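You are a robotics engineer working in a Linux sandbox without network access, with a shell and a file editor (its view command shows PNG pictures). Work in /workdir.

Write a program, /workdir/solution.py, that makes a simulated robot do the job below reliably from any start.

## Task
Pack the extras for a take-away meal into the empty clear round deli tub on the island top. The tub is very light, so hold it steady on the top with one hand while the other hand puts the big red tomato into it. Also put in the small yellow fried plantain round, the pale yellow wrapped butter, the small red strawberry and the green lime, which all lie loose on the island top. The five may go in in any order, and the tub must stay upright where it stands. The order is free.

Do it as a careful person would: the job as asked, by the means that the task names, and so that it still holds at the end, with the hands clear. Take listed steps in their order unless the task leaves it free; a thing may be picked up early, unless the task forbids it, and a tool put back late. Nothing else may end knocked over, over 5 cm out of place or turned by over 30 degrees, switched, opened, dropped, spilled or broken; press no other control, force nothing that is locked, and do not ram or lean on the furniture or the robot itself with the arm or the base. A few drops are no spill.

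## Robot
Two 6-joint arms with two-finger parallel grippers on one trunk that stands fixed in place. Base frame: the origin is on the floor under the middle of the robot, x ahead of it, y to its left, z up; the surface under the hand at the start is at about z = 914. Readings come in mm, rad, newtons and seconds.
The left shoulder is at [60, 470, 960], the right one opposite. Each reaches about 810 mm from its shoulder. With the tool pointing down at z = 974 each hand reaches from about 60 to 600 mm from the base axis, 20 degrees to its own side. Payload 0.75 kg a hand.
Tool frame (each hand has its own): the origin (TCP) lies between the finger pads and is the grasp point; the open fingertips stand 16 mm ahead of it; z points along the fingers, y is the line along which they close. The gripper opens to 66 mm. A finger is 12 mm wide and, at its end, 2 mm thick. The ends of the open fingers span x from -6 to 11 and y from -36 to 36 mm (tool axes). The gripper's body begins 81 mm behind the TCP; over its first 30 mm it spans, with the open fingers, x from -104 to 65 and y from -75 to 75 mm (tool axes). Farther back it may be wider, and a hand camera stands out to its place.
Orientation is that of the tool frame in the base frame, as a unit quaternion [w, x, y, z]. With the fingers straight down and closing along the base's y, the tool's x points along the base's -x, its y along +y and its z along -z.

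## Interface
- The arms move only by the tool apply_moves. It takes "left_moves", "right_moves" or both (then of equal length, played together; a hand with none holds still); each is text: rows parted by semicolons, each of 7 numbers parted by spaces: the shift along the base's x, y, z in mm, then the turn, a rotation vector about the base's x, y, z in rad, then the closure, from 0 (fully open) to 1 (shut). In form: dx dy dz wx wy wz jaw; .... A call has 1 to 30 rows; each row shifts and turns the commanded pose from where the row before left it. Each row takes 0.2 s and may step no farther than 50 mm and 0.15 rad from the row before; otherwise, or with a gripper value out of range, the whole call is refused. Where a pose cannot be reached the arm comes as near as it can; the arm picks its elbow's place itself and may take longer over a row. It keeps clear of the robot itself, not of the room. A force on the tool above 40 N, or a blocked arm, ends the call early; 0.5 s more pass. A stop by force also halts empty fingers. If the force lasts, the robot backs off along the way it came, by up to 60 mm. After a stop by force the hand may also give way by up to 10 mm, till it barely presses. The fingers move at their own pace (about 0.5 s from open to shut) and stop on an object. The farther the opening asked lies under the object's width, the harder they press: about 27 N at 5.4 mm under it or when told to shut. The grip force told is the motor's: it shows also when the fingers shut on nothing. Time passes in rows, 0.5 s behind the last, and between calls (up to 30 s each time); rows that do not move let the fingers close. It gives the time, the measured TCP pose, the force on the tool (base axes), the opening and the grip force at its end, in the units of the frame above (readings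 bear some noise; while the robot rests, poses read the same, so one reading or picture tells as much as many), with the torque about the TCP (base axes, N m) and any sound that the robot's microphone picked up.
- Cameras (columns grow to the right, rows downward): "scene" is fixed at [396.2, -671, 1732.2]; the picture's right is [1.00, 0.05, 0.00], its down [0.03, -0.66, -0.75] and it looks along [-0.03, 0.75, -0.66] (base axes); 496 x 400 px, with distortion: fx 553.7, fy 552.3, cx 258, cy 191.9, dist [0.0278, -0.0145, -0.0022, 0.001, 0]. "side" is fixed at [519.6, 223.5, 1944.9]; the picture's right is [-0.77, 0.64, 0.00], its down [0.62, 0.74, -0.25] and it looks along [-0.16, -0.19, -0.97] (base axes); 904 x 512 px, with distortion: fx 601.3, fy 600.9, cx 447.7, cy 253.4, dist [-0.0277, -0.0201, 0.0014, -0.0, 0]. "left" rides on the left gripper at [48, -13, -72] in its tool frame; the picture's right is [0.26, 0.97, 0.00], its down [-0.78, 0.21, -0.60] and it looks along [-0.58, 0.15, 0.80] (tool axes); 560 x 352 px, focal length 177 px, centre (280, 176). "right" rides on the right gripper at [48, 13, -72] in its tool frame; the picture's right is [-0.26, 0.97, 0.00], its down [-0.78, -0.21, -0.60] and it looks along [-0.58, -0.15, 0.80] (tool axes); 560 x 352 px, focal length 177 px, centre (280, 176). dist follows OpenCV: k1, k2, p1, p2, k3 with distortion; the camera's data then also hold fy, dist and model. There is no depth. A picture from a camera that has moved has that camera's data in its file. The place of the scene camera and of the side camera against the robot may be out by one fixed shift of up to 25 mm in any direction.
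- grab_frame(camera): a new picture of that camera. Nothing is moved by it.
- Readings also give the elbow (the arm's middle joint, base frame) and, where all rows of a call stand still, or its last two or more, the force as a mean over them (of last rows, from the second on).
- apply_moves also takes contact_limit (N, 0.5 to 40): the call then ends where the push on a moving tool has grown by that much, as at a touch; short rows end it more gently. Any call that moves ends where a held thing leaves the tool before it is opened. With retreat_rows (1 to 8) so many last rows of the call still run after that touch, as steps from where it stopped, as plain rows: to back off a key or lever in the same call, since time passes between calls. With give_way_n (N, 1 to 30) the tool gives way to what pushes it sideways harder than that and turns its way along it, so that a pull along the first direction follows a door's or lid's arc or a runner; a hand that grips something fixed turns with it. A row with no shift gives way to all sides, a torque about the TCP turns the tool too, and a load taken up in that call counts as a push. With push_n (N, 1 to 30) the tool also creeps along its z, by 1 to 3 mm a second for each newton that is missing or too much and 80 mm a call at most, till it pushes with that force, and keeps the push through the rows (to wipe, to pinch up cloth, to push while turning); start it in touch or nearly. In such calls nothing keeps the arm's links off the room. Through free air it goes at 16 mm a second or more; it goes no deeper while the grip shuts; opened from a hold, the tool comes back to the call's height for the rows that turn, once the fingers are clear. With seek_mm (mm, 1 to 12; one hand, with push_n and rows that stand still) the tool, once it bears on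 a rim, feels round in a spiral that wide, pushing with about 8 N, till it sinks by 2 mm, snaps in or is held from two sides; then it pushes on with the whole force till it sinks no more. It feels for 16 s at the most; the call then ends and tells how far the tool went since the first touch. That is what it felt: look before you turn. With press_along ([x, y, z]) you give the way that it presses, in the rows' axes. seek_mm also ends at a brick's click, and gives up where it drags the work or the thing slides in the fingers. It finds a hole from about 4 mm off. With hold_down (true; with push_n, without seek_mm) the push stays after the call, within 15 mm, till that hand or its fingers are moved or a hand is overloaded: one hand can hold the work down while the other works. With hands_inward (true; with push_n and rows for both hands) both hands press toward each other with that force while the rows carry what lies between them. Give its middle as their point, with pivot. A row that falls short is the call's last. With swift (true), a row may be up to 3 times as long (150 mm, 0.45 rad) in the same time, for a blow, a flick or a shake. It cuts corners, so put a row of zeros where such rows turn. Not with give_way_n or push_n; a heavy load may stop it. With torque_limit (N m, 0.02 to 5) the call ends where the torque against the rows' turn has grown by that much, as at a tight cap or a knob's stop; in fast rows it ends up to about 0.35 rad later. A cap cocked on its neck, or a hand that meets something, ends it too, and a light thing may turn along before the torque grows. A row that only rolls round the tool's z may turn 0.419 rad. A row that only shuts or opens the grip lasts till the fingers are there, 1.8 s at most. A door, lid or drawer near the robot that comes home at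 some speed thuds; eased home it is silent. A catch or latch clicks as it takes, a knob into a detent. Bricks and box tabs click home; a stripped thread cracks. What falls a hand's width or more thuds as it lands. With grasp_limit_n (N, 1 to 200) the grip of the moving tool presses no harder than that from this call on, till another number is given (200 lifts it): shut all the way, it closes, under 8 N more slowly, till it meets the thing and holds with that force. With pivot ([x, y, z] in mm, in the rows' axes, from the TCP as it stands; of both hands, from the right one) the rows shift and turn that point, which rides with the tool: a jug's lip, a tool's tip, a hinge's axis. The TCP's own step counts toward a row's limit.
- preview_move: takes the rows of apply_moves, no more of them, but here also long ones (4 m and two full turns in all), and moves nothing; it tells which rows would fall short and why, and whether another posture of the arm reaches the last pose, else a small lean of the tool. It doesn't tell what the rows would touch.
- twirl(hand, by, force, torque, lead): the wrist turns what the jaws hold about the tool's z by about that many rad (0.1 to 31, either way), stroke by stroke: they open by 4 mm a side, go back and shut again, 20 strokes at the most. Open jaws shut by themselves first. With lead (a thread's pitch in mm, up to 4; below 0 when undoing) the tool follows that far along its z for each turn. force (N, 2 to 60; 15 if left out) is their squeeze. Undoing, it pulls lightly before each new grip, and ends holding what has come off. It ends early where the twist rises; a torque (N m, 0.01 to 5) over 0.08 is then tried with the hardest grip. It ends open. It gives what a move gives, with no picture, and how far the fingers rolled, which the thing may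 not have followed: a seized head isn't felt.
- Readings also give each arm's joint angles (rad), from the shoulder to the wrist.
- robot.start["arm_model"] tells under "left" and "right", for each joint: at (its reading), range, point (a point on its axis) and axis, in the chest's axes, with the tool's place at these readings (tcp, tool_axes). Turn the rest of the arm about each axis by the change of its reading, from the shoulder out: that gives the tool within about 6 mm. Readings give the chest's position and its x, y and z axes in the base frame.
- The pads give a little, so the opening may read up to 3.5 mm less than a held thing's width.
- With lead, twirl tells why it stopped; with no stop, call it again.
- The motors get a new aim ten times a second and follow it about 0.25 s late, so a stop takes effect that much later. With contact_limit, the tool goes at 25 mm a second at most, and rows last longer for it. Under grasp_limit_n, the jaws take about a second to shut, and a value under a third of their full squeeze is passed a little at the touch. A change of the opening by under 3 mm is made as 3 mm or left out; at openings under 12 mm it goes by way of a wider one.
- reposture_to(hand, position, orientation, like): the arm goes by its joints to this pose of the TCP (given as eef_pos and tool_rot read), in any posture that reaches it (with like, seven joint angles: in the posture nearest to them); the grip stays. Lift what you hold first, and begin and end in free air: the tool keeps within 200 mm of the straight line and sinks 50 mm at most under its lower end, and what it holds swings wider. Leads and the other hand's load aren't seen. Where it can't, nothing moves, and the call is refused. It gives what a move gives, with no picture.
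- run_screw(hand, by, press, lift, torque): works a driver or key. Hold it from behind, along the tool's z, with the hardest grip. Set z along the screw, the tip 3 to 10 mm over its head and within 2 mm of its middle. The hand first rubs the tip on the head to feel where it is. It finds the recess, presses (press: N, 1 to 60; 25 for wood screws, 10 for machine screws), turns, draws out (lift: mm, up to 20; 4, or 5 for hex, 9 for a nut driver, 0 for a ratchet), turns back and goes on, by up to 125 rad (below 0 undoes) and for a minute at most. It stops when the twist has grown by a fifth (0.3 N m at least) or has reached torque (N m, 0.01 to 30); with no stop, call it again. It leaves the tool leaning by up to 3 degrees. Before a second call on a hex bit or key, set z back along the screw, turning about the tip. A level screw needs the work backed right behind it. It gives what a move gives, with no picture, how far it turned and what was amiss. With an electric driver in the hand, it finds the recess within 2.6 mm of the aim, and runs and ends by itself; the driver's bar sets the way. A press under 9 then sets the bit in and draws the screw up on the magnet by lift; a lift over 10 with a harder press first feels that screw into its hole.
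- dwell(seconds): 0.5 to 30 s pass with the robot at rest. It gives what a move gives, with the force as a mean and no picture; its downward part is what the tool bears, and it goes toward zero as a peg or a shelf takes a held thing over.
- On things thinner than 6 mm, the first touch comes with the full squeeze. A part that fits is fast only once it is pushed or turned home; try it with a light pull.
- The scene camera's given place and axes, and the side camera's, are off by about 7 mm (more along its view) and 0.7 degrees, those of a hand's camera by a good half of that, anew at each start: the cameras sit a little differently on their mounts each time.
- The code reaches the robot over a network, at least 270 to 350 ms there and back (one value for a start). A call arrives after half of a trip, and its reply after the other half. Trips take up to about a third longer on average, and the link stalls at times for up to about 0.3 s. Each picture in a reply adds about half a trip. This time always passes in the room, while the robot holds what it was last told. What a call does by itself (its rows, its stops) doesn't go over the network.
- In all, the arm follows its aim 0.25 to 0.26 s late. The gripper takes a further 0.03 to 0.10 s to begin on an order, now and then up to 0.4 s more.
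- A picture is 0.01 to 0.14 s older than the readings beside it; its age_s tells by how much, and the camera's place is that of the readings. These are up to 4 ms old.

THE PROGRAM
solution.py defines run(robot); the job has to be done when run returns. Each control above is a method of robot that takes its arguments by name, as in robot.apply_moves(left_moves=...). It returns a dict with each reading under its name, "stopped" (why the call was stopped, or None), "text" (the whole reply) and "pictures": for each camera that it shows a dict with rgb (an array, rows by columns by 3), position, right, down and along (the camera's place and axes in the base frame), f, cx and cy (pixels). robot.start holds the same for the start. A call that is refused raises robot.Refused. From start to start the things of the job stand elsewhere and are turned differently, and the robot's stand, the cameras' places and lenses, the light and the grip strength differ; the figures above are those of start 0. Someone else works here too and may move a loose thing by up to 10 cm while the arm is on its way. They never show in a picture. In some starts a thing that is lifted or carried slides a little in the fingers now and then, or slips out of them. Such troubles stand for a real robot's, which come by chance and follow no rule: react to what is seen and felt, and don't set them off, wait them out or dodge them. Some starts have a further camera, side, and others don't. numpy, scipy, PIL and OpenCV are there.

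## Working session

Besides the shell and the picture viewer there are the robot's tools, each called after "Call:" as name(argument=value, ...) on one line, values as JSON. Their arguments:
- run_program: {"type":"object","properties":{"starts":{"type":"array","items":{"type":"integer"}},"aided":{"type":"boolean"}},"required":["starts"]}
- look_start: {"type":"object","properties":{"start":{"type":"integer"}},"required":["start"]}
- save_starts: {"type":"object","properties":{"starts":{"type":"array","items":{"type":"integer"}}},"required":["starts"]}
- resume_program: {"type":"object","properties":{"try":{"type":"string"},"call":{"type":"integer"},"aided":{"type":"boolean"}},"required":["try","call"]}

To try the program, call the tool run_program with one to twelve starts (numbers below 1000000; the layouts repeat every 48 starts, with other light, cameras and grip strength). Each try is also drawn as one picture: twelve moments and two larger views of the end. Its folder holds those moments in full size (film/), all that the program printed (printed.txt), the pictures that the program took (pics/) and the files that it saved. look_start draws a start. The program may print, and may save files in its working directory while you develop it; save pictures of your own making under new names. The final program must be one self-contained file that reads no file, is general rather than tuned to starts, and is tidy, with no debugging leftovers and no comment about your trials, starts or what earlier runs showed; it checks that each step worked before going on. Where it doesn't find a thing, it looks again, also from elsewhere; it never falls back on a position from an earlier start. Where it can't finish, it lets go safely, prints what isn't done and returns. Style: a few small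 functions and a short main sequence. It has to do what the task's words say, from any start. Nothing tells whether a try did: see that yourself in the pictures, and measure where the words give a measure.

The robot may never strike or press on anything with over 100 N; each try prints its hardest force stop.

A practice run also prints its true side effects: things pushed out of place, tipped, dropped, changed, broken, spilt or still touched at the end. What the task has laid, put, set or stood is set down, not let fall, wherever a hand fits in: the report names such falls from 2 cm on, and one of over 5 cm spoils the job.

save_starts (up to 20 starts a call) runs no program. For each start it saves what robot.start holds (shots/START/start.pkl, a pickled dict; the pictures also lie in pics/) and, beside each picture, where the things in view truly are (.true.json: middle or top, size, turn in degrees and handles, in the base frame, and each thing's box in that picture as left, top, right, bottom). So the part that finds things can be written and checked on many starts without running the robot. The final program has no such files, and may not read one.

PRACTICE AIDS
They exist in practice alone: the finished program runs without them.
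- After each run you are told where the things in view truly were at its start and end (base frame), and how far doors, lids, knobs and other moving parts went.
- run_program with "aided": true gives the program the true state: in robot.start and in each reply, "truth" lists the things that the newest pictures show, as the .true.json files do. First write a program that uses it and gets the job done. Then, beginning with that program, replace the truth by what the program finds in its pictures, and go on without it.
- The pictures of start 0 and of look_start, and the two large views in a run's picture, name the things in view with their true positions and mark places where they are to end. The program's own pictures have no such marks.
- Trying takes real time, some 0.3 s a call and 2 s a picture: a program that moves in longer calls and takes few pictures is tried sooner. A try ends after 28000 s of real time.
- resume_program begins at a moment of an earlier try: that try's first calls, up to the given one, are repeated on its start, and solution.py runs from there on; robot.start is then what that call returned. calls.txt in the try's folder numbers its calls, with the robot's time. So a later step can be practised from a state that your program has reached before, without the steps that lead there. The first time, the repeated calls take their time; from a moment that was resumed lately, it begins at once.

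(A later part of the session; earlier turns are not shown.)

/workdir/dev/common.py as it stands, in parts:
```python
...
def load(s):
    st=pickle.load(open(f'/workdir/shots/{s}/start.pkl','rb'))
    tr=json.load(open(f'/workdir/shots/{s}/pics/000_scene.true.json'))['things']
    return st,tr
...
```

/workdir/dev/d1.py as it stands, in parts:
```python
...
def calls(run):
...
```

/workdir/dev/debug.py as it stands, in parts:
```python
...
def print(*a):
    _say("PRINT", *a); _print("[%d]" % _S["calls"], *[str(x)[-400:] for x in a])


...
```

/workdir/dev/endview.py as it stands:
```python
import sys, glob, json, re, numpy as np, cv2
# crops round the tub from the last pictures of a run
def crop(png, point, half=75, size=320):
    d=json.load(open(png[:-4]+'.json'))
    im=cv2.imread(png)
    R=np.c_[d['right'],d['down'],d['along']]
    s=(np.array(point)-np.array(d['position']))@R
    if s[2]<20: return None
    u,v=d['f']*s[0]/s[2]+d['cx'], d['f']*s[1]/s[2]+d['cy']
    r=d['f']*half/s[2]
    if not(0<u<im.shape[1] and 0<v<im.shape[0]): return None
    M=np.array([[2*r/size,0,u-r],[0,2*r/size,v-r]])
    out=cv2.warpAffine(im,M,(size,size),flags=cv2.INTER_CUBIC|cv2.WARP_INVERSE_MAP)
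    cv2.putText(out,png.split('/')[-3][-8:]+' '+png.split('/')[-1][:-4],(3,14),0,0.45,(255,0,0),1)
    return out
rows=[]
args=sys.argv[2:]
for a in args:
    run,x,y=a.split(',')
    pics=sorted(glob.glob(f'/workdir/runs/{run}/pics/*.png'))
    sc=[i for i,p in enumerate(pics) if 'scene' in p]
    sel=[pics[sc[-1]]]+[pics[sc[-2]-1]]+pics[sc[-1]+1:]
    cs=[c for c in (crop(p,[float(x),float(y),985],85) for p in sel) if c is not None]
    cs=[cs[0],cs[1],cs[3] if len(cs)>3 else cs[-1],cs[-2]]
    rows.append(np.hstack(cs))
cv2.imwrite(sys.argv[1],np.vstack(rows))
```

Call:
run_program(starts=[140,141,142,143,144,146,152,159,147,148,161,164], aided=true)

```text
start 140: the program ran to its end; ended at 368 s after 204 calls; force stops 0; side effects: none; picture: runs/028_start140/film.png
truly, at the start (base frame, mm): empty deli tub middle [487.0, 109.0, 953.0], turned 178.0 degrees; tomato middle [355.0, 314.0, 938.0], turned 109.0 degrees; fried plantain round middle [330.0, 86.0, 928.0], turned -39.0 degrees; wrapped butter middle [428.0, -54.0, 945.0], turned -142.0 degrees; hulled strawberry middle [544.0, -252.0, 927.0], turned 111.0 degrees; lime middle [489.0, -306.0, 933.0], turned -113.0 degrees
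truly, at the end (base frame, mm): empty deli tub middle [489.0, 100.0, 953.0], turned -176.0 degrees; tomato middle [485.0, 113.0, 942.0], turned -154.0 degrees; fried plantain round middle [491.0, 129.0, 979.0], turned -119.0 degrees; wrapped butter middle [498.0, 79.0, 980.0], turned -168.0 degrees; hulled strawberry middle [490.0, 70.0, 931.0], turned 66.0 degrees; lime middle [460.0, 98.0, 982.0], turned -49.0 degrees; lid middle [598.0, -525.0, 1032.0], turned 180.0 degrees; yogurt tub middle [598.0, -525.0, 974.0], turned 180.0 degrees; lid middle [683.0, -443.0, 1113.0], turned -170.0 degrees; kitchen scale tare button middle [644.0, 405.0, 933.0], slid to -0.0 (shut 0.0, open 2.0); oil bottle middle [683.0, -443.0, 1016.0], turned -170.0 degrees; empty blue sachet middle [510.0, -715.0, 925.0], turned -150.0 degrees; vacuum flask lid middle [683.0, -608.0, 1071.0], turned 155.0 degrees
truly, parts that move: lunch box drawer slides from 0 (shut) to 298 (open) mm: 0 at the start, 0 to 0 on the way, 0 at the end; kitchen scale tare button slides from 0 (shut) to 2 (open) mm: -0 at the start, -0 to -0 on the way, -0 at the end; probe thermometer on button slides from 0 (shut) to 3 (open) mm: -0 at the start, -0 to -0 on the way, -0 at the end; cutlery top drawer slides from 0 (shut) to 298 (open) mm: 0 at the start, 0 to 0 on the way, 0 at the end; linen top drawer slides from 0 (shut) to 298 (open) mm: -0 at the start, -0 to -0 on the way, -0 at the end

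start 141: the program ran to its end; ended at 341 s after 193 calls; force stops 0; side effects: none; picture: runs/028_start141/film.png
truly, at the start (base frame, mm): empty deli tub middle [509.0, 108.0, 953.0], turned 140.0 degrees; tomato middle [361.0, 246.0, 938.0], turned 178.0 degrees; fried plantain round middle [408.0, -33.0, 928.0], turned -170.0 degrees; wrapped butter middle [491.0, -23.0, 945.0], turned 169.0 degrees; hulled strawberry middle [427.0, -111.0, 927.0], turned -66.0 degrees; lime middle [362.0, -308.0, 933.0], turned 53.0 degrees; kitchen scale tare button middle [644.0, 405.0, 933.0], slid to -0.0 (shut 0.0, open 2.0)
truly, at the end (base frame, mm): empty deli tub middle [515.0, 108.0, 953.0], turned 142.0 degrees; tomato middle [505.0, 122.0, 943.0], turned 114.0 degrees; fried plantain round middle [502.0, 72.0, 1001.0], turned -62.0 degrees; wrapped butter middle [537.0, 111.0, 991.0], turned 13.0 degrees; hulled strawberry middle [512.0, 79.0, 933.0], turned 32.0 degrees; lime middle [487.0, 104.0, 980.0], turned 150.0 degrees; lid middle [598.0, -525.0, 1032.0], turned 180.0 degrees; yogurt tub middle [598.0, -525.0, 974.0], turned 180.0 degrees; lid middle [683.0, -443.0, 1113.0], turned -170.0 degrees; kitchen scale tare button middle [644.0, 405.0, 933.0], slid to -0.0 (shut 0.0, open 2.0); oil bottle middle [683.0, -443.0, 1016.0], turned -170.0 degrees; empty blue sachet middle [510.0, -715.0, 925.0], turned -150.0 degrees; vacuum flask lid middle [683.0, -608.0, 1071.0], turned 155.0 degrees
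truly, parts that move: kitchen scale tare button slides from 0 (shut) to 2 (open) mm: -0 at the start, -0 to -0 on the way, -0 at the end; lunch box drawer slides from 0 (shut) to 298 (open) mm: 0 at the start, 0 to 0 on the way, 0 at the end; probe thermometer on button slides from 0 (shut) to 3 (open) mm: -0 at the start, -0 to -0 on the way, -0 at the end; cutlery top drawer slides from 0 (shut) to 298 (open) mm: 0 at the start, 0 to 0 on the way, 0 at the end; linen top drawer slides from 0 (shut) to 298 (open) mm: -0 at the start, -0 to -0 on the way, -0 at the end

start 142: the program ran to its end; ended at 370 s after 210 calls; force stops 0; side effects: none; picture: runs/028_start142/film.png
truly, at the start (base frame, mm): empty deli tub middle [484.0, 74.0, 953.0], turned 81.0 degrees; tomato middle [272.0, 240.0, 938.0], turned 92.0 degrees; fried plantain round middle [328.0, 39.0, 928.0], turned 108.0 degrees; wrapped butter middle [288.0, -80.0, 945.0], turned -150.0 degrees; hulled strawberry middle [536.0, -174.0, 927.0], turned -106.0 degrees; lime middle [304.0, -233.0, 933.0], turned -122.0 degrees; lunch box drawer middle [423.0, -65.0, 768.0], slid to 0.0 (shut 0.0, open 298.0)
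truly, at the end (base frame, mm): empty deli tub middle [483.0, 70.0, 953.0], turned 79.0 degrees; tomato middle [481.0, 83.0, 942.0], turned 6.0 degrees; fried plantain round middle [456.0, 65.0, 974.0], turned -9.0 degrees; wrapped butter middle [490.0, 46.0, 985.0], turned -158.0 degrees; hulled strawberry middle [500.0, 46.0, 931.0], turned -86.0 degrees; lime middle [489.0, 98.0, 988.0], turned 41.0 degrees; lid middle [548.0, -575.0, 1032.0], turned 180.0 degrees; yogurt tub middle [548.0, -575.0, 974.0], turned 180.0 degrees; lid middle [633.0, -493.0, 1113.0], turned -170.0 degrees; kitchen scale tare button middle [594.0, 355.0, 933.0], slid to -0.0 (shut 0.0, open 2.0); oil bottle middle [633.0, -493.0, 1016.0], turned -170.0 degrees; vacuum flask lid middle [634.0, -658.0, 1071.0], turned 155.0 degrees; kitchen timer start button middle [566.0, 681.0, 948.0], slid to -0.0 (shut 0.0, open 3.0); empty blue sachet middle [460.0, -765.0, 925.0], turned -150.0 degrees; kitchen scale middle [680.0, 410.0, 923.0], turned -90.0 degrees; vacuum flask middle [635.0, -655.0, 989.0], turned 155.0 degrees
truly, parts that move: lunch box drawer slides from 0 (shut) to 298 (open) mm: 0 at the start, 0 to 0 on the way, 0 at the end; kitchen scale tare button slides from 0 (shut) to 2 (open) mm: -0 at the start, -0 to -0 on the way, -0 at the end; kitchen timer start button slides from 0 (shut) to 3 (open) mm: -0 at the start, -0 to -0 on the way, -0 at the end; linen top drawer slides from 0 (shut) to 298 (open) mm: -0 at the start, -0 to -0 on the way, -0 at the end; probe thermometer on button slides from 0 (shut) to 3 (open) mm: -0 at the start, -0 to -0 on the way, -0 at the end

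start 143: the program ran to its end; ended at 378 s after 213 calls; force stops 0; side effects: none; picture: runs/028_start143/film.png
truly, at the start (base frame, mm): empty deli tub middle [462.0, 39.0, 953.0], turned 79.0 degrees; tomato middle [404.0, 199.0, 938.0], turned -87.0 degrees; fried plantain round middle [278.0, 30.0, 928.0], turned 28.0 degrees; wrapped butter middle [426.0, -125.0, 945.0], turned 74.0 degrees; hulled strawberry middle [496.0, -87.0, 927.0], turned -168.0 degrees; lime middle [442.0, -291.0, 933.0], turned -127.0 degrees; kitchen scale tare button middle [594.0, 455.0, 933.0], slid to -0.0 (shut 0.0, open 2.0); lid middle [633.0, -393.0, 1113.0], turned -170.0 degrees; lid middle [548.0, -475.0, 1032.0], turned 180.0 degrees; oil bottle middle [633.0, -393.0, 1016.0], turned -170.0 degrees; yogurt tub middle [548.0, -475.0, 974.0], turned 180.0 degrees
truly, at the end (base frame, mm): empty deli tub middle [445.0, 36.0, 953.0], turned 69.0 degrees; tomato middle [459.0, 43.0, 942.0], turned -18.0 degrees; fried plantain round middle [472.0, 22.0, 980.0], turned -55.0 degrees; wrapped butter middle [424.0, 24.0, 972.0], turned 120.0 degrees; hulled strawberry middle [435.0, 11.0, 931.0], turned -88.0 degrees; lime middle [456.0, 61.0, 980.0], turned -120.0 degrees; lid middle [548.0, -475.0, 1032.0], turned 180.0 degrees; yogurt tub middle [548.0, -475.0, 974.0], turned 180.0 degrees; lid middle [633.0, -393.0, 1113.0], turned -170.0 degrees; empty blue sachet middle [460.0, -665.0, 925.0], turned -150.0 degrees; oil bottle middle [633.0, -393.0, 1016.0], turned -170.0 degrees; vacuum flask lid middle [634.0, -558.0, 1071.0], turned 155.0 degrees; vacuum flask middle [635.0, -555.0, 989.0], turned 155.0 degrees; cutlery top drawer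 middle [422.0, -545.0, 751.0], slid to 0.0 (shut 0.0, open 298.0); folded salmon slice middle [467.0, -771.0, 981.0], turned 85.0 degrees; folded salmon slice middle [411.0, -798.0, 979.0], turned 163.0 degrees
truly, parts that move: kitchen scale tare button slides from 0 (shut) to 2 (open) mm: -0 at the start, -0 to -0 on the way, -0 at the end; lunch box drawer slides from 0 (shut) to 298 (open) mm: 0 at the start, 0 to 0 on the way, 0 at the end; probe thermometer on button slides from 0 (shut) to 3 (open) mm: -0 at the start, -0 to -0 on the way, -0 at the end; cutlery top drawer slides from 0 (shut) to 298 (open) mm: 0 at the start, 0 to 0 on the way, 0 at the end

start 144: the program ran to its end; ended at 354 s after 208 calls; force stops 0; side effects: none; picture: runs/028_start144/film.png
truly, at the start (base frame, mm): empty deli tub middle [529.0, 170.0, 953.0], turned 136.0 degrees; tomato middle [384.0, 342.0, 938.0], turned 67.0 degrees; fried plantain round middle [392.0, 190.0, 928.0], turned -23.0 degrees; wrapped butter middle [456.0, 34.0, 945.0], turned 88.0 degrees; hulled strawberry middle [407.0, -147.0, 927.0], turned -29.0 degrees; lime middle [509.0, -140.0, 933.0], turned -121.0 degrees; lid middle [598.0, -475.0, 1032.0], turned 180.0 degrees; yogurt tub middle [598.0, -475.0, 974.0], turned 180.0 degrees; empty blue sachet middle [510.0, -665.0, 925.0], turned -150.0 degrees; lid middle [683.0, -393.0, 1113.0], turned -170.0 degrees; vacuum flask lid middle [684.0, -558.0, 1071.0], turned 155.0 degrees; folded salmon slice middle [461.0, -798.0, 979.0], turned 163.0 degrees; oil bottle middle [683.0, -393.0, 1016.0], turned -170.0 degrees; folded salmon slice middle [472.0, -802.0, 956.0], turned 127.0 degrees; vacuum flask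 middle [685.0, -555.0, 989.0], turned 155.0 degrees; folded salmon slice middle [441.0, -841.0, 981.0], turned 164.0 degrees
truly, at the end (base frame, mm): empty deli tub middle [525.0, 167.0, 953.0], turned 124.0 degrees; tomato middle [537.0, 178.0, 942.0], turned 112.0 degrees; fried plantain round middle [536.0, 197.0, 995.0], turned 29.0 degrees; wrapped butter middle [506.0, 166.0, 982.0], turned -19.0 degrees; hulled strawberry middle [516.0, 141.0, 932.0], turned 146.0 degrees; lime middle [548.0, 157.0, 984.0], turned -89.0 degrees; lid middle [598.0, -475.0, 1032.0], turned 180.0 degrees; yogurt tub middle [598.0, -475.0, 974.0], turned 180.0 degrees; empty blue sachet middle [510.0, -665.0, 925.0], turned -150.0 degrees; lid middle [683.0, -393.0, 1113.0], turned -170.0 degrees; kitchen scale tare button middle [644.0, 455.0, 933.0], slid to -0.0 (shut 0.0, open 2.0); oil bottle middle [683.0, -393.0, 1016.0], turned -170.0 degrees; vacuum flask lid middle [684.0, -558.0, 1071.0], turned 155.0 degrees; cutlery top drawer middle [472.0, -545.0, 751.0], slid to 0.0 (shut 0.0, open 298.0); folded salmon slice middle [461.0, -798.0, 979.0], turned 163.0 degrees; vacuum flask middle [685.0, -555.0, 989.0], turned 155.0 degrees
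truly, parts that move: lunch box drawer slides from 0 (shut) to 298 (open) mm: 0 at the start, 0 to 0 on the way, 0 at the end; kitchen scale tare button slides from 0 (shut) to 2 (open) mm: -0 at the start, -0 to -0 on the way, -0 at the end; probe thermometer on button slides from 0 (shut) to 3 (open) mm: -0 at the start, -0 to -0 on the way, -0 at the end; cutlery top drawer slides from 0 (shut) to 298 (open) mm: 0 at the start, 0 to 0 on the way, 0 at the end; linen top drawer slides from 0 (shut) to 298 (open) mm: -0 at the start, -0 to -0 on the way, -0 at the end; kitchen timer start button slides from 0 (shut) to 3 (open) mm: -0 at the start, -0 to -0 on the way, -0 at the end

start 146: the program ran to its end; ended at 352 s after 208 calls; force stops 0; side effects: none; picture: runs/028_start146/film.png
truly, at the start (base frame, mm): empty deli tub middle [444.0, 72.0, 953.0], turned 37.0 degrees; tomato middle [374.0, 337.0, 938.0], turned -173.0 degrees; fried plantain round middle [292.0, 125.0, 928.0], turned 158.0 degrees; wrapped butter middle [343.0, -70.0, 945.0], turned -46.0 degrees; hulled strawberry middle [544.0, -149.0, 927.0], turned 125.0 degrees; lime middle [465.0, -211.0, 933.0], turned 51.0 degrees; lid middle [633.0, -343.0, 1113.0], turned -170.0 degrees; lunch box drawer middle [423.0, 85.0, 768.0], slid to 0.0 (shut 0.0, open 298.0); lid middle [548.0, -425.0, 1032.0], turned 180.0 degrees
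truly, at the end (base frame, mm): empty deli tub middle [444.0, 67.0, 953.0], turned 42.0 degrees; tomato middle [427.0, 72.0, 942.0], turned 131.0 degrees; fried plantain round middle [417.0, 52.0, 1001.0], turned -154.0 degrees; wrapped butter middle [460.0, 49.0, 981.0], turned -31.0 degrees; hulled strawberry middle [473.0, 66.0, 931.0], turned 165.0 degrees; lime middle [428.0, 90.0, 987.0], turned 2.0 degrees; lid middle [548.0, -425.0, 1032.0], turned 180.0 degrees; yogurt tub middle [548.0, -425.0, 974.0], turned 180.0 degrees; empty blue sachet middle [460.0, -615.0, 925.0], turned -150.0 degrees; lid middle [633.0, -343.0, 1113.0], turned -170.0 degrees; vacuum flask lid middle [633.0, -508.0, 1071.0], turned 155.0 degrees; kitchen scale tare button middle [594.0, 505.0, 933.0], slid to -0.0 (shut 0.0, open 2.0); oil bottle middle [633.0, -343.0, 1016.0], turned -170.0 degrees; folded salmon slice middle [467.0, -721.0, 981.0], turned 85.0 degrees; folded salmon slice middle [411.0, -748.0, 979.0], turned 163.0 degrees; vacuum flask middle [635.0, -505.0, 989.0], turned 155.0 degrees
truly, parts that move: lunch box drawer slides from 0 (shut) to 298 (open) mm: 0 at the start, 0 to 0 on the way, 0 at the end; kitchen scale tare button slides from 0 (shut) to 2 (open) mm: -0 at the start, -0 to -0 on the way, -0 at the end; probe thermometer on button slides from 0 (shut) to 3 (open) mm: -0 at the start, -0 to -0 on the way, -0 at the end; cutlery top drawer slides from 0 (shut) to 298 (open) mm: 0 at the start, 0 to 0 on the way, 0 at the end

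start 152: the program ran to its end; ended at 377 s after 208 calls; force stops 0; side effects: none; picture: runs/028_start152/film.png
truly, at the start (base frame, mm): empty deli tub middle [518.0, 38.0, 953.0], turned 122.0 degrees; tomato middle [425.0, 186.0, 938.0], turned 141.0 degrees; fried plantain round middle [399.0, -55.0, 928.0], turned -70.0 degrees; wrapped butter middle [474.0, -172.0, 945.0], turned 54.0 degrees; hulled strawberry middle [640.0, -236.0, 927.0], turned -99.0 degrees; lime middle [392.0, -313.0, 933.0], turned -39.0 degrees; kitchen timer start button middle [616.0, 631.0, 948.0], slid to -0.0 (shut 0.0, open 3.0); kitchen timer dial middle [630.0, 668.0, 954.0], turned to 0.0 degrees (shut 0.0, open 270.0); lunch box drawer middle [473.0, -115.0, 768.0], slid to 0.0 (shut 0.0, open 298.0)
truly, at the end (base frame, mm): empty deli tub middle [520.0, 36.0, 953.0], turned 121.0 degrees; tomato middle [508.0, 44.0, 942.0], turned -112.0 degrees; fried plantain round middle [526.0, 67.0, 997.0], turned 61.0 degrees; wrapped butter middle [531.0, 23.0, 981.0], turned -102.0 degrees; hulled strawberry middle [535.0, 10.0, 932.0], turned -120.0 degrees; lime middle [491.0, 48.0, 985.0], turned 77.0 degrees; lid middle [598.0, -625.0, 1032.0], turned 180.0 degrees; yogurt tub middle [598.0, -625.0, 974.0], turned 180.0 degrees; lid middle [683.0, -543.0, 1113.0], turned -170.0 degrees; kitchen scale tare button middle [644.0, 305.0, 933.0], slid to -0.0 (shut 0.0, open 2.0); kitchen timer start button middle [616.0, 631.0, 948.0], slid to -0.0 (shut 0.0, open 3.0); oil bottle middle [683.0, -543.0, 1016.0], turned -170.0 degrees
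truly, parts that move: kitchen timer start button slides from 0 (shut) to 3 (open) mm: -0 at the start, -0 to -0 on the way, -0 at the end; kitchen timer dial turns from 0 (shut) to 270 (open) degrees: 0 at the start, 0 to 0 on the way, 0 at the end; lunch box drawer slides from 0 (shut) to 298 (open) mm: 0 at the start, 0 to 0 on the way, 0 at the end; kitchen scale tare button slides from 0 (shut) to 2 (open) mm: -0 at the start, -0 to -0 on the way, -0 at the end; probe thermometer on button slides from 0 (shut) to 3 (open) mm: -0 at the start, -0 to -0 on the way, -0 at the end

start 159: the program ran to its end; ended at 403 s after 233 calls; force stops 0; side effects: none; picture: runs/028_start159/film.png
truly, at the start (base frame, mm): empty deli tub middle [465.0, 122.0, 953.0], turned -33.0 degrees; tomato middle [316.0, 62.0, 938.0], turned 0.0 degrees; fried plantain round middle [342.0, -20.0, 928.0], turned -102.0 degrees; wrapped butter middle [353.0, -181.0, 945.0], turned -57.0 degrees; hulled strawberry middle [467.0, -252.0, 927.0], turned 166.0 degrees; lime middle [455.0, -182.0, 933.0], turned -174.0 degrees; kitchen scale tare button middle [594.0, 405.0, 933.0], slid to -0.0 (shut 0.0, open 2.0); lid middle [633.0, -443.0, 1113.0], turned -170.0 degrees; lid middle [548.0, -525.0, 1032.0], turned 180.0 degrees
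truly, at the end (base frame, mm): empty deli tub middle [473.0, 121.0, 953.0], turned -31.0 degrees; tomato middle [462.0, 134.0, 942.0], turned 78.0 degrees; fried plantain round middle [471.0, 152.0, 991.0], turned 24.0 degrees; wrapped butter middle [496.0, 113.0, 970.0], turned -105.0 degrees; hulled strawberry middle [475.0, 90.0, 933.0], turned -121.0 degrees; lime middle [444.0, 122.0, 986.0], turned -142.0 degrees; lid middle [548.0, -525.0, 1032.0], turned 180.0 degrees; yogurt tub middle [548.0, -525.0, 974.0], turned 180.0 degrees; lid middle [633.0, -443.0, 1113.0], turned -170.0 degrees; oil bottle middle [633.0, -443.0, 1016.0], turned -170.0 degrees; vacuum flask lid middle [633.0, -608.0, 1071.0], turned 155.0 degrees; empty blue sachet middle [460.0, -715.0, 925.0], turned -150.0 degrees; vacuum flask middle [635.0, -605.0, 989.0], turned 155.0 degrees; kitchen scale middle [680.0, 460.0, 923.0], turned -90.0 degrees; cutlery top drawer middle [421.0, -595.0, 751.0], slid to 0.0 (shut 0.0, open 298.0); probe thermometer on button middle [674.0, -298.0, 936.0], slid to -0.0 (shut 0.0, open 3.0)
truly, parts that move: kitchen scale tare button slides from 0 (shut) to 2 (open) mm: -0 at the start, -0 to -0 on the way, -0 at the end; lunch box drawer slides from 0 (shut) to 298 (open) mm: 0 at the start, 0 to 0 on the way, 0 at the end; probe thermometer on button slides from 0 (shut) to 3 (open) mm: -0 at the start, -0 to -0 on the way, -0 at the end; cutlery top drawer slides from 0 (shut) to 298 (open) mm: 0 at the start, 0 to 0 on the way, 0 at the end
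[170] Setback: the plantain is not between the fingers

start 147: the program ran to its end; ended at 406 s after 233 calls; force stops 0; side effects: none; picture: runs/028_start147/film.png
truly, at the start (base frame, mm): empty deli tub middle [510.0, 131.0, 953.0], turned -134.0 degrees; tomato middle [342.0, 245.0, 938.0], turned 150.0 degrees; fried plantain round middle [368.0, 31.0, 928.0], turned 30.0 degrees; wrapped butter middle [501.0, -34.0, 945.0], turned -83.0 degrees; hulled strawberry middle [567.0, -121.0, 927.0], turned -97.0 degrees; lime middle [427.0, -341.0, 933.0], turned 134.0 degrees; lid middle [598.0, -525.0, 1032.0], turned 180.0 degrees; yogurt tub middle [598.0, -525.0, 974.0], turned 180.0 degrees; lid middle [683.0, -443.0, 1113.0], turned -170.0 degrees; empty blue sachet middle [510.0, -715.0, 925.0], turned -150.0 degrees; oil bottle middle [683.0, -443.0, 1016.0], turned -170.0 degrees; kitchen scale tare button middle [644.0, 405.0, 933.0], slid to -0.0 (shut 0.0, open 2.0); vacuum flask lid middle [684.0, -608.0, 1071.0], turned 155.0 degrees; vacuum flask middle [685.0, -605.0, 989.0], turned 155.0 degrees
truly, at the end (base frame, mm): empty deli tub middle [508.0, 126.0, 953.0], turned -136.0 degrees; tomato middle [492.0, 125.0, 942.0], turned -99.0 degrees; fried plantain round middle [489.0, 149.0, 989.0], turned -34.0 degrees; wrapped butter middle [528.0, 130.0, 986.0], turned -101.0 degrees; hulled strawberry middle [531.0, 111.0, 931.0], turned -108.0 degrees; lime middle [488.0, 104.0, 987.0], turned -162.0 degrees; lid middle [598.0, -525.0, 1032.0], turned 180.0 degrees; yogurt tub middle [598.0, -525.0, 974.0], turned 180.0 degrees; lid middle [683.0, -443.0, 1113.0], turned -170.0 degrees; kitchen scale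 tare button middle [644.0, 405.0, 933.0], slid to -0.0 (shut 0.0, open 2.0); oil bottle middle [683.0, -443.0, 1016.0], turned -170.0 degrees; empty blue sachet middle [510.0, -715.0, 925.0], turned -150.0 degrees; vacuum flask lid middle [684.0, -608.0, 1071.0], turned 155.0 degrees
truly, parts that move: kitchen scale tare button slides from 0 (shut) to 2 (open) mm: -0 at the start, -0 to -0 on the way, -0 at the end; lunch box drawer slides from 0 (shut) to 298 (open) mm: 0 at the start, 0 to 0 on the way, 0 at the end; probe thermometer on button slides from 0 (shut) to 3 (open) mm: -0 at the start, -0 to -0 on the way, -0 at the end; cutlery top drawer slides from 0 (shut) to 298 (open) mm: 0 at the start, 0 to 0 on the way, 0 at the end; linen top drawer slides from 0 (shut) to 298 (open) mm: -0 at the start, -0 to -0 on the way, -0 at the end; kitchen timer start button slides from 0 (shut) to 3 (open) mm: -0 at the start, -0 to -0 on the way, -0 at the end

start 148: the program ran to its end; ended at 393 s after 205 calls; force stops 0; side effects: none; picture: runs/028_start148/film.png
truly, at the start (base frame, mm): empty deli tub middle [454.0, 56.0, 953.0], turned -161.0 degrees; tomato middle [309.0, 83.0, 938.0], turned 108.0 degrees; fried plantain round middle [339.0, -72.0, 928.0], turned 15.0 degrees; wrapped butter middle [297.0, -230.0, 945.0], turned 57.0 degrees; hulled strawberry middle [474.0, -418.0, 927.0], turned 144.0 degrees; lime middle [418.0, -252.0, 933.0], turned -125.0 degrees; kitchen timer start button middle [566.0, 581.0, 948.0], slid to -0.0 (shut 0.0, open 3.0); kitchen timer dial middle [580.0, 618.0, 954.0], turned to 0.0 degrees (shut 0.0, open 270.0); kitchen timer middle [590.0, 610.0, 929.0], turned -90.0 degrees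; kitchen scale tare button middle [594.0, 255.0, 933.0], slid to -0.0 (shut 0.0, open 2.0); lunch box drawer middle [423.0, -165.0, 768.0], slid to 0.0 (shut 0.0, open 298.0)
truly, at the end (base frame, mm): empty deli tub middle [462.0, 42.0, 953.0], turned -163.0 degrees; tomato middle [454.0, 57.0, 942.0], turned -174.0 degrees; fried plantain round middle [470.0, 74.0, 998.0], turned -67.0 degrees; wrapped butter middle [469.0, 21.0, 979.0], turned -62.0 degrees; hulled strawberry middle [459.0, 15.0, 931.0], turned -125.0 degrees; lime middle [433.0, 51.0, 987.0], turned -95.0 degrees; kitchen timer start button middle [566.0, 581.0, 948.0], slid to -0.0 (shut 0.0, open 3.0); lid middle [548.0, -675.0, 1032.0], turned 180.0 degrees; lid middle [633.0, -593.0, 1113.0], turned -170.0 degrees; yogurt tub middle [548.0, -675.0, 974.0], turned 180.0 degrees; kitchen scale tare button middle [594.0, 255.0, 933.0], slid to -0.0 (shut 0.0, open 2.0); oil bottle middle [633.0, -593.0, 1016.0], turned -170.0 degrees; kitchen timer middle [590.0, 610.0, 929.0], turned -90.0 degrees; probe thermometer on button middle [682.0, -447.0, 936.0], slid to -0.0 (shut 0.0, open 3.0); linen top drawer middle [413.0, 415.0, 705.0], slid to -0.0 (shut 0.0, open 298.0)
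truly, parts that move: kitchen timer start button slides from 0 (shut) to 3 (open) mm: -0 at the start, -0 to -0 on the way, -0 at the end; kitchen timer dial turns from 0 (shut) to 270 (open) degrees: 0 at the start, 0 to 0 on the way, 0 at the end; kitchen scale tare button slides from 0 (shut) to 2 (open) mm: -0 at the start, -0 to -0 on the way, -0 at the end; lunch box drawer slides from 0 (shut) to 298 (open) mm: 0 at the start, 0 to 0 on the way, 0 at the end; linen top drawer slides from 0 (shut) to 298 (open) mm: -0 at the start, -0 to -0 on the way, -0 at the end; probe thermometer on button slides from 0 (shut) to 3 (open) mm: -0 at the start, -0 to -0 on the way, -0 at the end

start 161: the program ran to its end; ended at 359 s after 202 calls; force stops 0; side effects: none; picture: runs/028_start161/film.png
truly, at the start (base frame, mm): empty deli tub middle [465.0, 191.0, 953.0], turned 124.0 degrees; tomato middle [323.0, 314.0, 938.0], turned 120.0 degrees; fried plantain round middle [295.0, 71.0, 928.0], turned 63.0 degrees; wrapped butter middle [439.0, -51.0, 945.0], turned 164.0 degrees; hulled strawberry middle [583.0, 67.0, 927.0], turned -162.0 degrees; lime middle [444.0, -187.0, 933.0], turned -5.0 degrees; lid middle [548.0, -375.0, 1032.0], turned 180.0 degrees; empty blue sachet middle [460.0, -565.0, 925.0], turned -150.0 degrees; folded salmon slice middle [467.0, -671.0, 981.0], turned 85.0 degrees; yogurt tub middle [548.0, -375.0, 974.0], turned 180.0 degrees; folded salmon slice middle [391.0, -741.0, 981.0], turned 164.0 degrees; vacuum flask lid middle [634.0, -458.0, 1071.0], turned 155.0 degrees; folded salmon slice middle [515.0, -690.0, 980.0], turned 45.0 degrees; lid middle [633.0, -293.0, 1113.0], turned -170.0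 degrees; vacuum flask middle [635.0, -455.0, 989.0], turned 155.0 degrees; glass salad bowl middle [472.0, -750.0, 966.0], turned -180.0 degrees
truly, at the end (base frame, mm): empty deli tub middle [467.0, 189.0, 953.0], turned 127.0 degrees; tomato middle [474.0, 202.0, 942.0], turned 164.0 degrees; fried plantain round middle [456.0, 218.0, 992.0], turned -9.0 degrees; wrapped butter middle [446.0, 179.0, 983.0], turned 126.0 degrees; hulled strawberry middle [447.0, 174.0, 933.0], turned -89.0 degrees; lime middle [492.0, 196.0, 984.0], turned 23.0 degrees; lid middle [548.0, -375.0, 1032.0], turned 180.0 degrees; yogurt tub middle [548.0, -375.0, 974.0], turned 180.0 degrees; empty blue sachet middle [460.0, -565.0, 925.0], turned -150.0 degrees; folded salmon slice middle [411.0, -698.0, 979.0], turned 163.0 degrees; folded salmon slice middle [467.0, -671.0, 981.0], turned 85.0 degrees; vacuum flask lid middle [634.0, -458.0, 1071.0], turned 155.0 degrees; lid middle [633.0, -293.0, 1113.0], turned -170.0 degrees; folded salmon slice middle [422.0, -702.0, 956.0], turned 127.0 degrees; folded salmon slice middle [445.0, -709.0, 987.0], turned 108.0 degrees; folded salmon slice middle [473.0, -688.0, 965.0], turned 116.0 degrees
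truly, parts that move: lunch box drawer slides from 0 (shut) to 298 (open) mm: 0 at the start, 0 to 0 on the way, 0 at the end; kitchen scale tare button slides from 0 (shut) to 2 (open) mm: -0 at the start, -0 to -0 on the way, -0 at the end; probe thermometer on button slides from 0 (shut) to 3 (open) mm: -0 at the start, -0 to -0 on the way, -0 at the end; cutlery top drawer slides from 0 (shut) to 298 (open) mm: 0 at the start, 0 to 0 on the way, 0 at the end

start 164: the program ran to its end; ended at 409 s after 239 calls; force stops 0; side effects: none; picture: runs/028_start164/film.png
truly, at the start (base frame, mm): empty deli tub middle [584.0, 32.0, 953.0], turned -118.0 degrees; tomato middle [387.0, 107.0, 938.0], turned 15.0 degrees; fried plantain round middle [526.0, -81.0, 928.0], turned -164.0 degrees; wrapped butter middle [426.0, -318.0, 945.0], turned 128.0 degrees; hulled strawberry middle [701.0, -197.0, 927.0], turned -132.0 degrees; lime middle [479.0, -208.0, 933.0], turned -21.0 degrees
truly, at the end (base frame, mm): empty deli tub middle [587.0, 41.0, 953.0], turned -113.0 degrees; tomato middle [579.0, 34.0, 947.0], turned -96.0 degrees; fried plantain round middle [560.0, 45.0, 982.0], turned -154.0 degrees; wrapped butter middle [601.0, 57.0, 998.0], turned -61.0 degrees; hulled strawberry middle [614.0, 42.0, 930.0], turned 80.0 degrees; lime middle [588.0, 12.0, 987.0], turned -20.0 degrees; lid middle [648.0, -575.0, 1032.0], turned 180.0 degrees; yogurt tub middle [648.0, -575.0, 974.0], turned 180.0 degrees; lid middle [733.0, -493.0, 1113.0], turned -170.0 degrees
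truly, parts that move: kitchen scale tare button slides from 0 (shut) to 2 (open) mm: -0 at the start, -0 to -0 on the way, -0 at the end; lunch box drawer slides from 0 (shut) to 298 (open) mm: 0 at the start, 0 to 0 on the way, 0 at the end; probe thermometer on button slides from 0 (shut) to 3 (open) mm: -0 at the start, -0 to -0 on the way, -0 at the end; linen top drawer slides from 0 (shut) to 298 (open) mm: -0 at the start, -0 to -0 on the way, -0 at the end
```

```bash
cd /workdir/dev; python3 e7.py 028 | tail -16; python3 e8.py butter 028; python3 e8.py lime 028; python3 e8.py plantain 028; python3 endview.py /workdir/dev/end1.png $(python3 - <<'EOF'
import pickle
for r in ['028_start141','028_start146','028_start148','028_start152']:
    s,C=pickle.load(open('/workdir/runs/'+r+'/calls.pkl','rb')); c=C[-1][3]['deli tub']['centre']; print(f'{r},{c[0]},{c[1]}')
EOF
)
```

```text
lime [-0.2, -0.1, 0.0, 0.0, 0.0, 0.0, 0.0, 0.0, 0.1, 0.2, 0.3, 0.3]
plantain [-0.1, -0.1, -0.1, -0.1, 0.0, 0.0, 0.0, 0.0, 0.2, 0.3, 0.3, 0.4]
028_146 | s r29 b  -2 z17 | t r18 b 164 z28 | b r24 b -48 z67 t 86 | l r28 b 125 z73 | p r31 b-151 z87 t 34
028_141 | s r29 b -96 z19 | t r17 b 126 z29 | b r22 b   8 z77 t 92 | l r28 b-172 z66 | p r38 b-110 z87 t 41
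028_164 | s r27 b   2 z16 | t r11 b-139 z33 | b r21 b  49 z84 t 61 | l r29 b -88 z73 | p r27 b 172 z68 t 26
028_148 | s r27 b -96 z17 | t r17 b 118 z28 | b r22 b -72 z65 t 88 | l r30 b 163 z73 | p r33 b  76 z84 t 18
028_152 | s r30 b -60 z18 | t r14 b 146 z28 | b r17 b -50 z67 t 64 | l r31 b 158 z71 | p r32 b  79 z83 t 74
028_144 | s r28 b-109 z18 | t r16 b  43 z28 | b r19 b-177 z68 t 81 | l r25 b -23 z70 | p r32 b  70 z81 t 46
028_161 | s r25 b-143 z19 | t r15 b  62 z28 | b r23 b-155 z69 t105 | l r26 b  16 z70 | p r31 b 111 z78 t 58
028_159 | s r31 b -86 z19 | t r17 b 130 z28 | b r24 b -19 z56 t120 | l r29 b 178 z72 | p r31 b  94 z77 t 13
028_147 | s r27 b -33 z17 | t r16 b-176 z28 | b r20 b  11 z72 t 49 | l r30 b-132 z73 | p r30 b 130 z75 t 24
028_142 | s r29 b -55 z17 | t r13 b  99 z28 | b r25 b -74 z71 t118 | l r29 b  78 z74 | p r27 b-170 z60 t 29
028_140 | s r30 b -88 z17 | t r14 b 107 z28 | b r23 b -67 z66 t121 | l r29 b-176 z68 | p r29 b  86 z65 t 13
028_143 | s r27 b-112 z17 | t r16 b  27 z28 | b r24 b-150 z58 t156 | l r27 b  66 z66 | p r30 b -27 z66 t 16
12 mean [18. 28. 68. 71. 76.] sd [1. 1. 7. 3. 9.]
max [66. 68. 74. 75. 77. 78. 81. 83. 84. 84. 87. 87.]
028_143 lean 46 rel r25 z 94 t 94 | rest r23 db  20 z59 t156 opp   3 | end r24 z58 | max 66
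028_140 lean 54 rel r25 z 94 t 98 | rest r23 db -17 z65 t125 opp  11 | end r23 z66 | max 68
028_142 lean 49 rel r26 z 92 t 95 | rest r25 db -24 z72 t119 opp   8 | end r25 z71 | max 74
028_147 lean 45 rel r24 z 94 t 83 | rest r20 db -17 z73 t 47 opp   9 | end r20 z72 | max 75
028_159 lean 39 rel r28 z 88 t 91 | rest r25 db -12 z56 t120 opp  36 | end r24 z56 | max 77
028_161 lean 43 rel r23 z 99 t 88 | rest r23 db   0 z71 t 94 opp  42 | end r23 z69 | max 78
028_144 lean 59 rel r27 z 91 t 78 | rest r19 db   8 z69 t 79 opp  43 | end r19 z68 | max 81
028_152 lean 47 rel r25 z105 t 85 | rest r16 db   3 z66 t 63 opp  17 | end r17 z67 | max 83
028_148 lean 47 rel r30 z 97 t 86 | rest r23 db -23 z67 t 88 opp   9 | end r22 z65 | max 84
028_164 lean 48 rel r24 z 93 t 71 | rest r21 db  -7 z83 t 62 opp   5 | end r21 z84 | max 84
028_141 lean 45 rel r26 z 94 t100 | rest r20 db -22 z80 t 89 opp  74 | end r22 z77 | max 87
028_146 lean 45 rel r28 z100 t 88 | rest r23 db  -5 z67 t 89 opp  29 | end r24 z67 | max 87
028_143 lean 38 rel r29 z 87 t 64 | rest r27 db  69 z67 t145 opp 143 | end r27 z66 | max 66
028_140 lean 54 rel r32 z 92 t 92 | rest r29 db  18 z68 t 68 opp 103 | end r29 z68 | max 68
028_142 lean 14 rel r30 z 78 t 29 | rest r29 db  -0 z74 t 35 opp 159 | end r29 z74 | max 74
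028_147 lean 55 rel r30 z 86 t 28 | rest r30 db  -5 z73 t 25 opp 132 | end r30 z73 | max 75
028_159 lean 62 rel r28 z 85 t 61 | rest r29 db  -4 z72 t 66 opp 132 | end r29 z72 | max 77
028_161 lean 14 rel r26 z 78 t 28 | rest r26 db   4 z72 t 34 opp 126 | end r26 z70 | max 78
028_144 lean 18 rel r27 z 81 t 49 | rest r25 db  -6 z70 t 46 opp 111 | end r25 z70 | max 81
028_152 lean 51 rel r33 z 95 t 35 | rest r31 db  20 z71 t114 opp 169 | end r31 z71 | max 83
028_148 lean 39 rel r33 z 91 t 72 | rest r29 db -15 z74 t 68 opp 140 | end r30 z73 | max 84
028_164 lean 55 rel r27 z 88 t 77 | rest r29 db  -0 z73 t 90 opp 128 | end r29 z73 | max 84
028_141 lean 49 rel r30 z 88 t 43 | rest r28 db -46 z65 t 14 opp 113 | end r28 z66 | max 87
028_146 lean 45 rel r28 z 84 t 87 | rest r29 db  19 z74 t113 opp 143 | end r28 z73 | max 87
028_143 lean 52 rel r28 z101 t 56 | rest r30 db  12 z66 t 16 opp 126 | end r30 z66 | max 66
028_140 lean 25 rel r31 z 89 t 24 | rest r29 db  -4 z65 t 13 opp 159 | end r29 z65 | max 68
028_142 lean 43 rel r33 z 90 t 56 | rest r27 db  12 z60 t 29 opp  88 | end r27 z60 | max 74
028_147 lean 25 rel r30 z 75 t 25 | rest r30 db   0 z75 t 24 opp 126 | end r30 z75 | max 75
028_159 lean 21 rel r33 z 87 t 39 | rest r31 db  -3 z77 t 13 opp 143 | end r31 z77 | max 77
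028_161 lean 37 rel r37 z 90 t 38 | rest r31 db   3 z78 t 58 opp 131 | end r31 z78 | max 78
028_144 lean 40 rel r34 z 85 t 47 | rest r32 db  12 z81 t 46 opp 153 | end r32 z81 | max 81
028_152 lean 44 rel r28 z 93 t 65 | rest r32 db  -1 z83 t 74 opp 113 | end r32 z83 | max 83
028_148 lean 35 rel r33 z 91 t 20 | rest r33 db  -9 z84 t 18 opp 138 | end r33 z84 | max 84
028_164 lean 54 rel r31 z 86 t  5 | rest r27 db   3 z68 t 26 opp 130 | end r27 z68 | max 84
028_141 lean 33 rel r35 z 88 t 49 | rest r38 db   2 z87 t 41 opp  55 | end r38 z87 | max 87
028_146 lean 29 rel r32 z 89 t 30 | rest r31 db   1 z87 t 34 opp 135 | end r31 z87 | max 87
```

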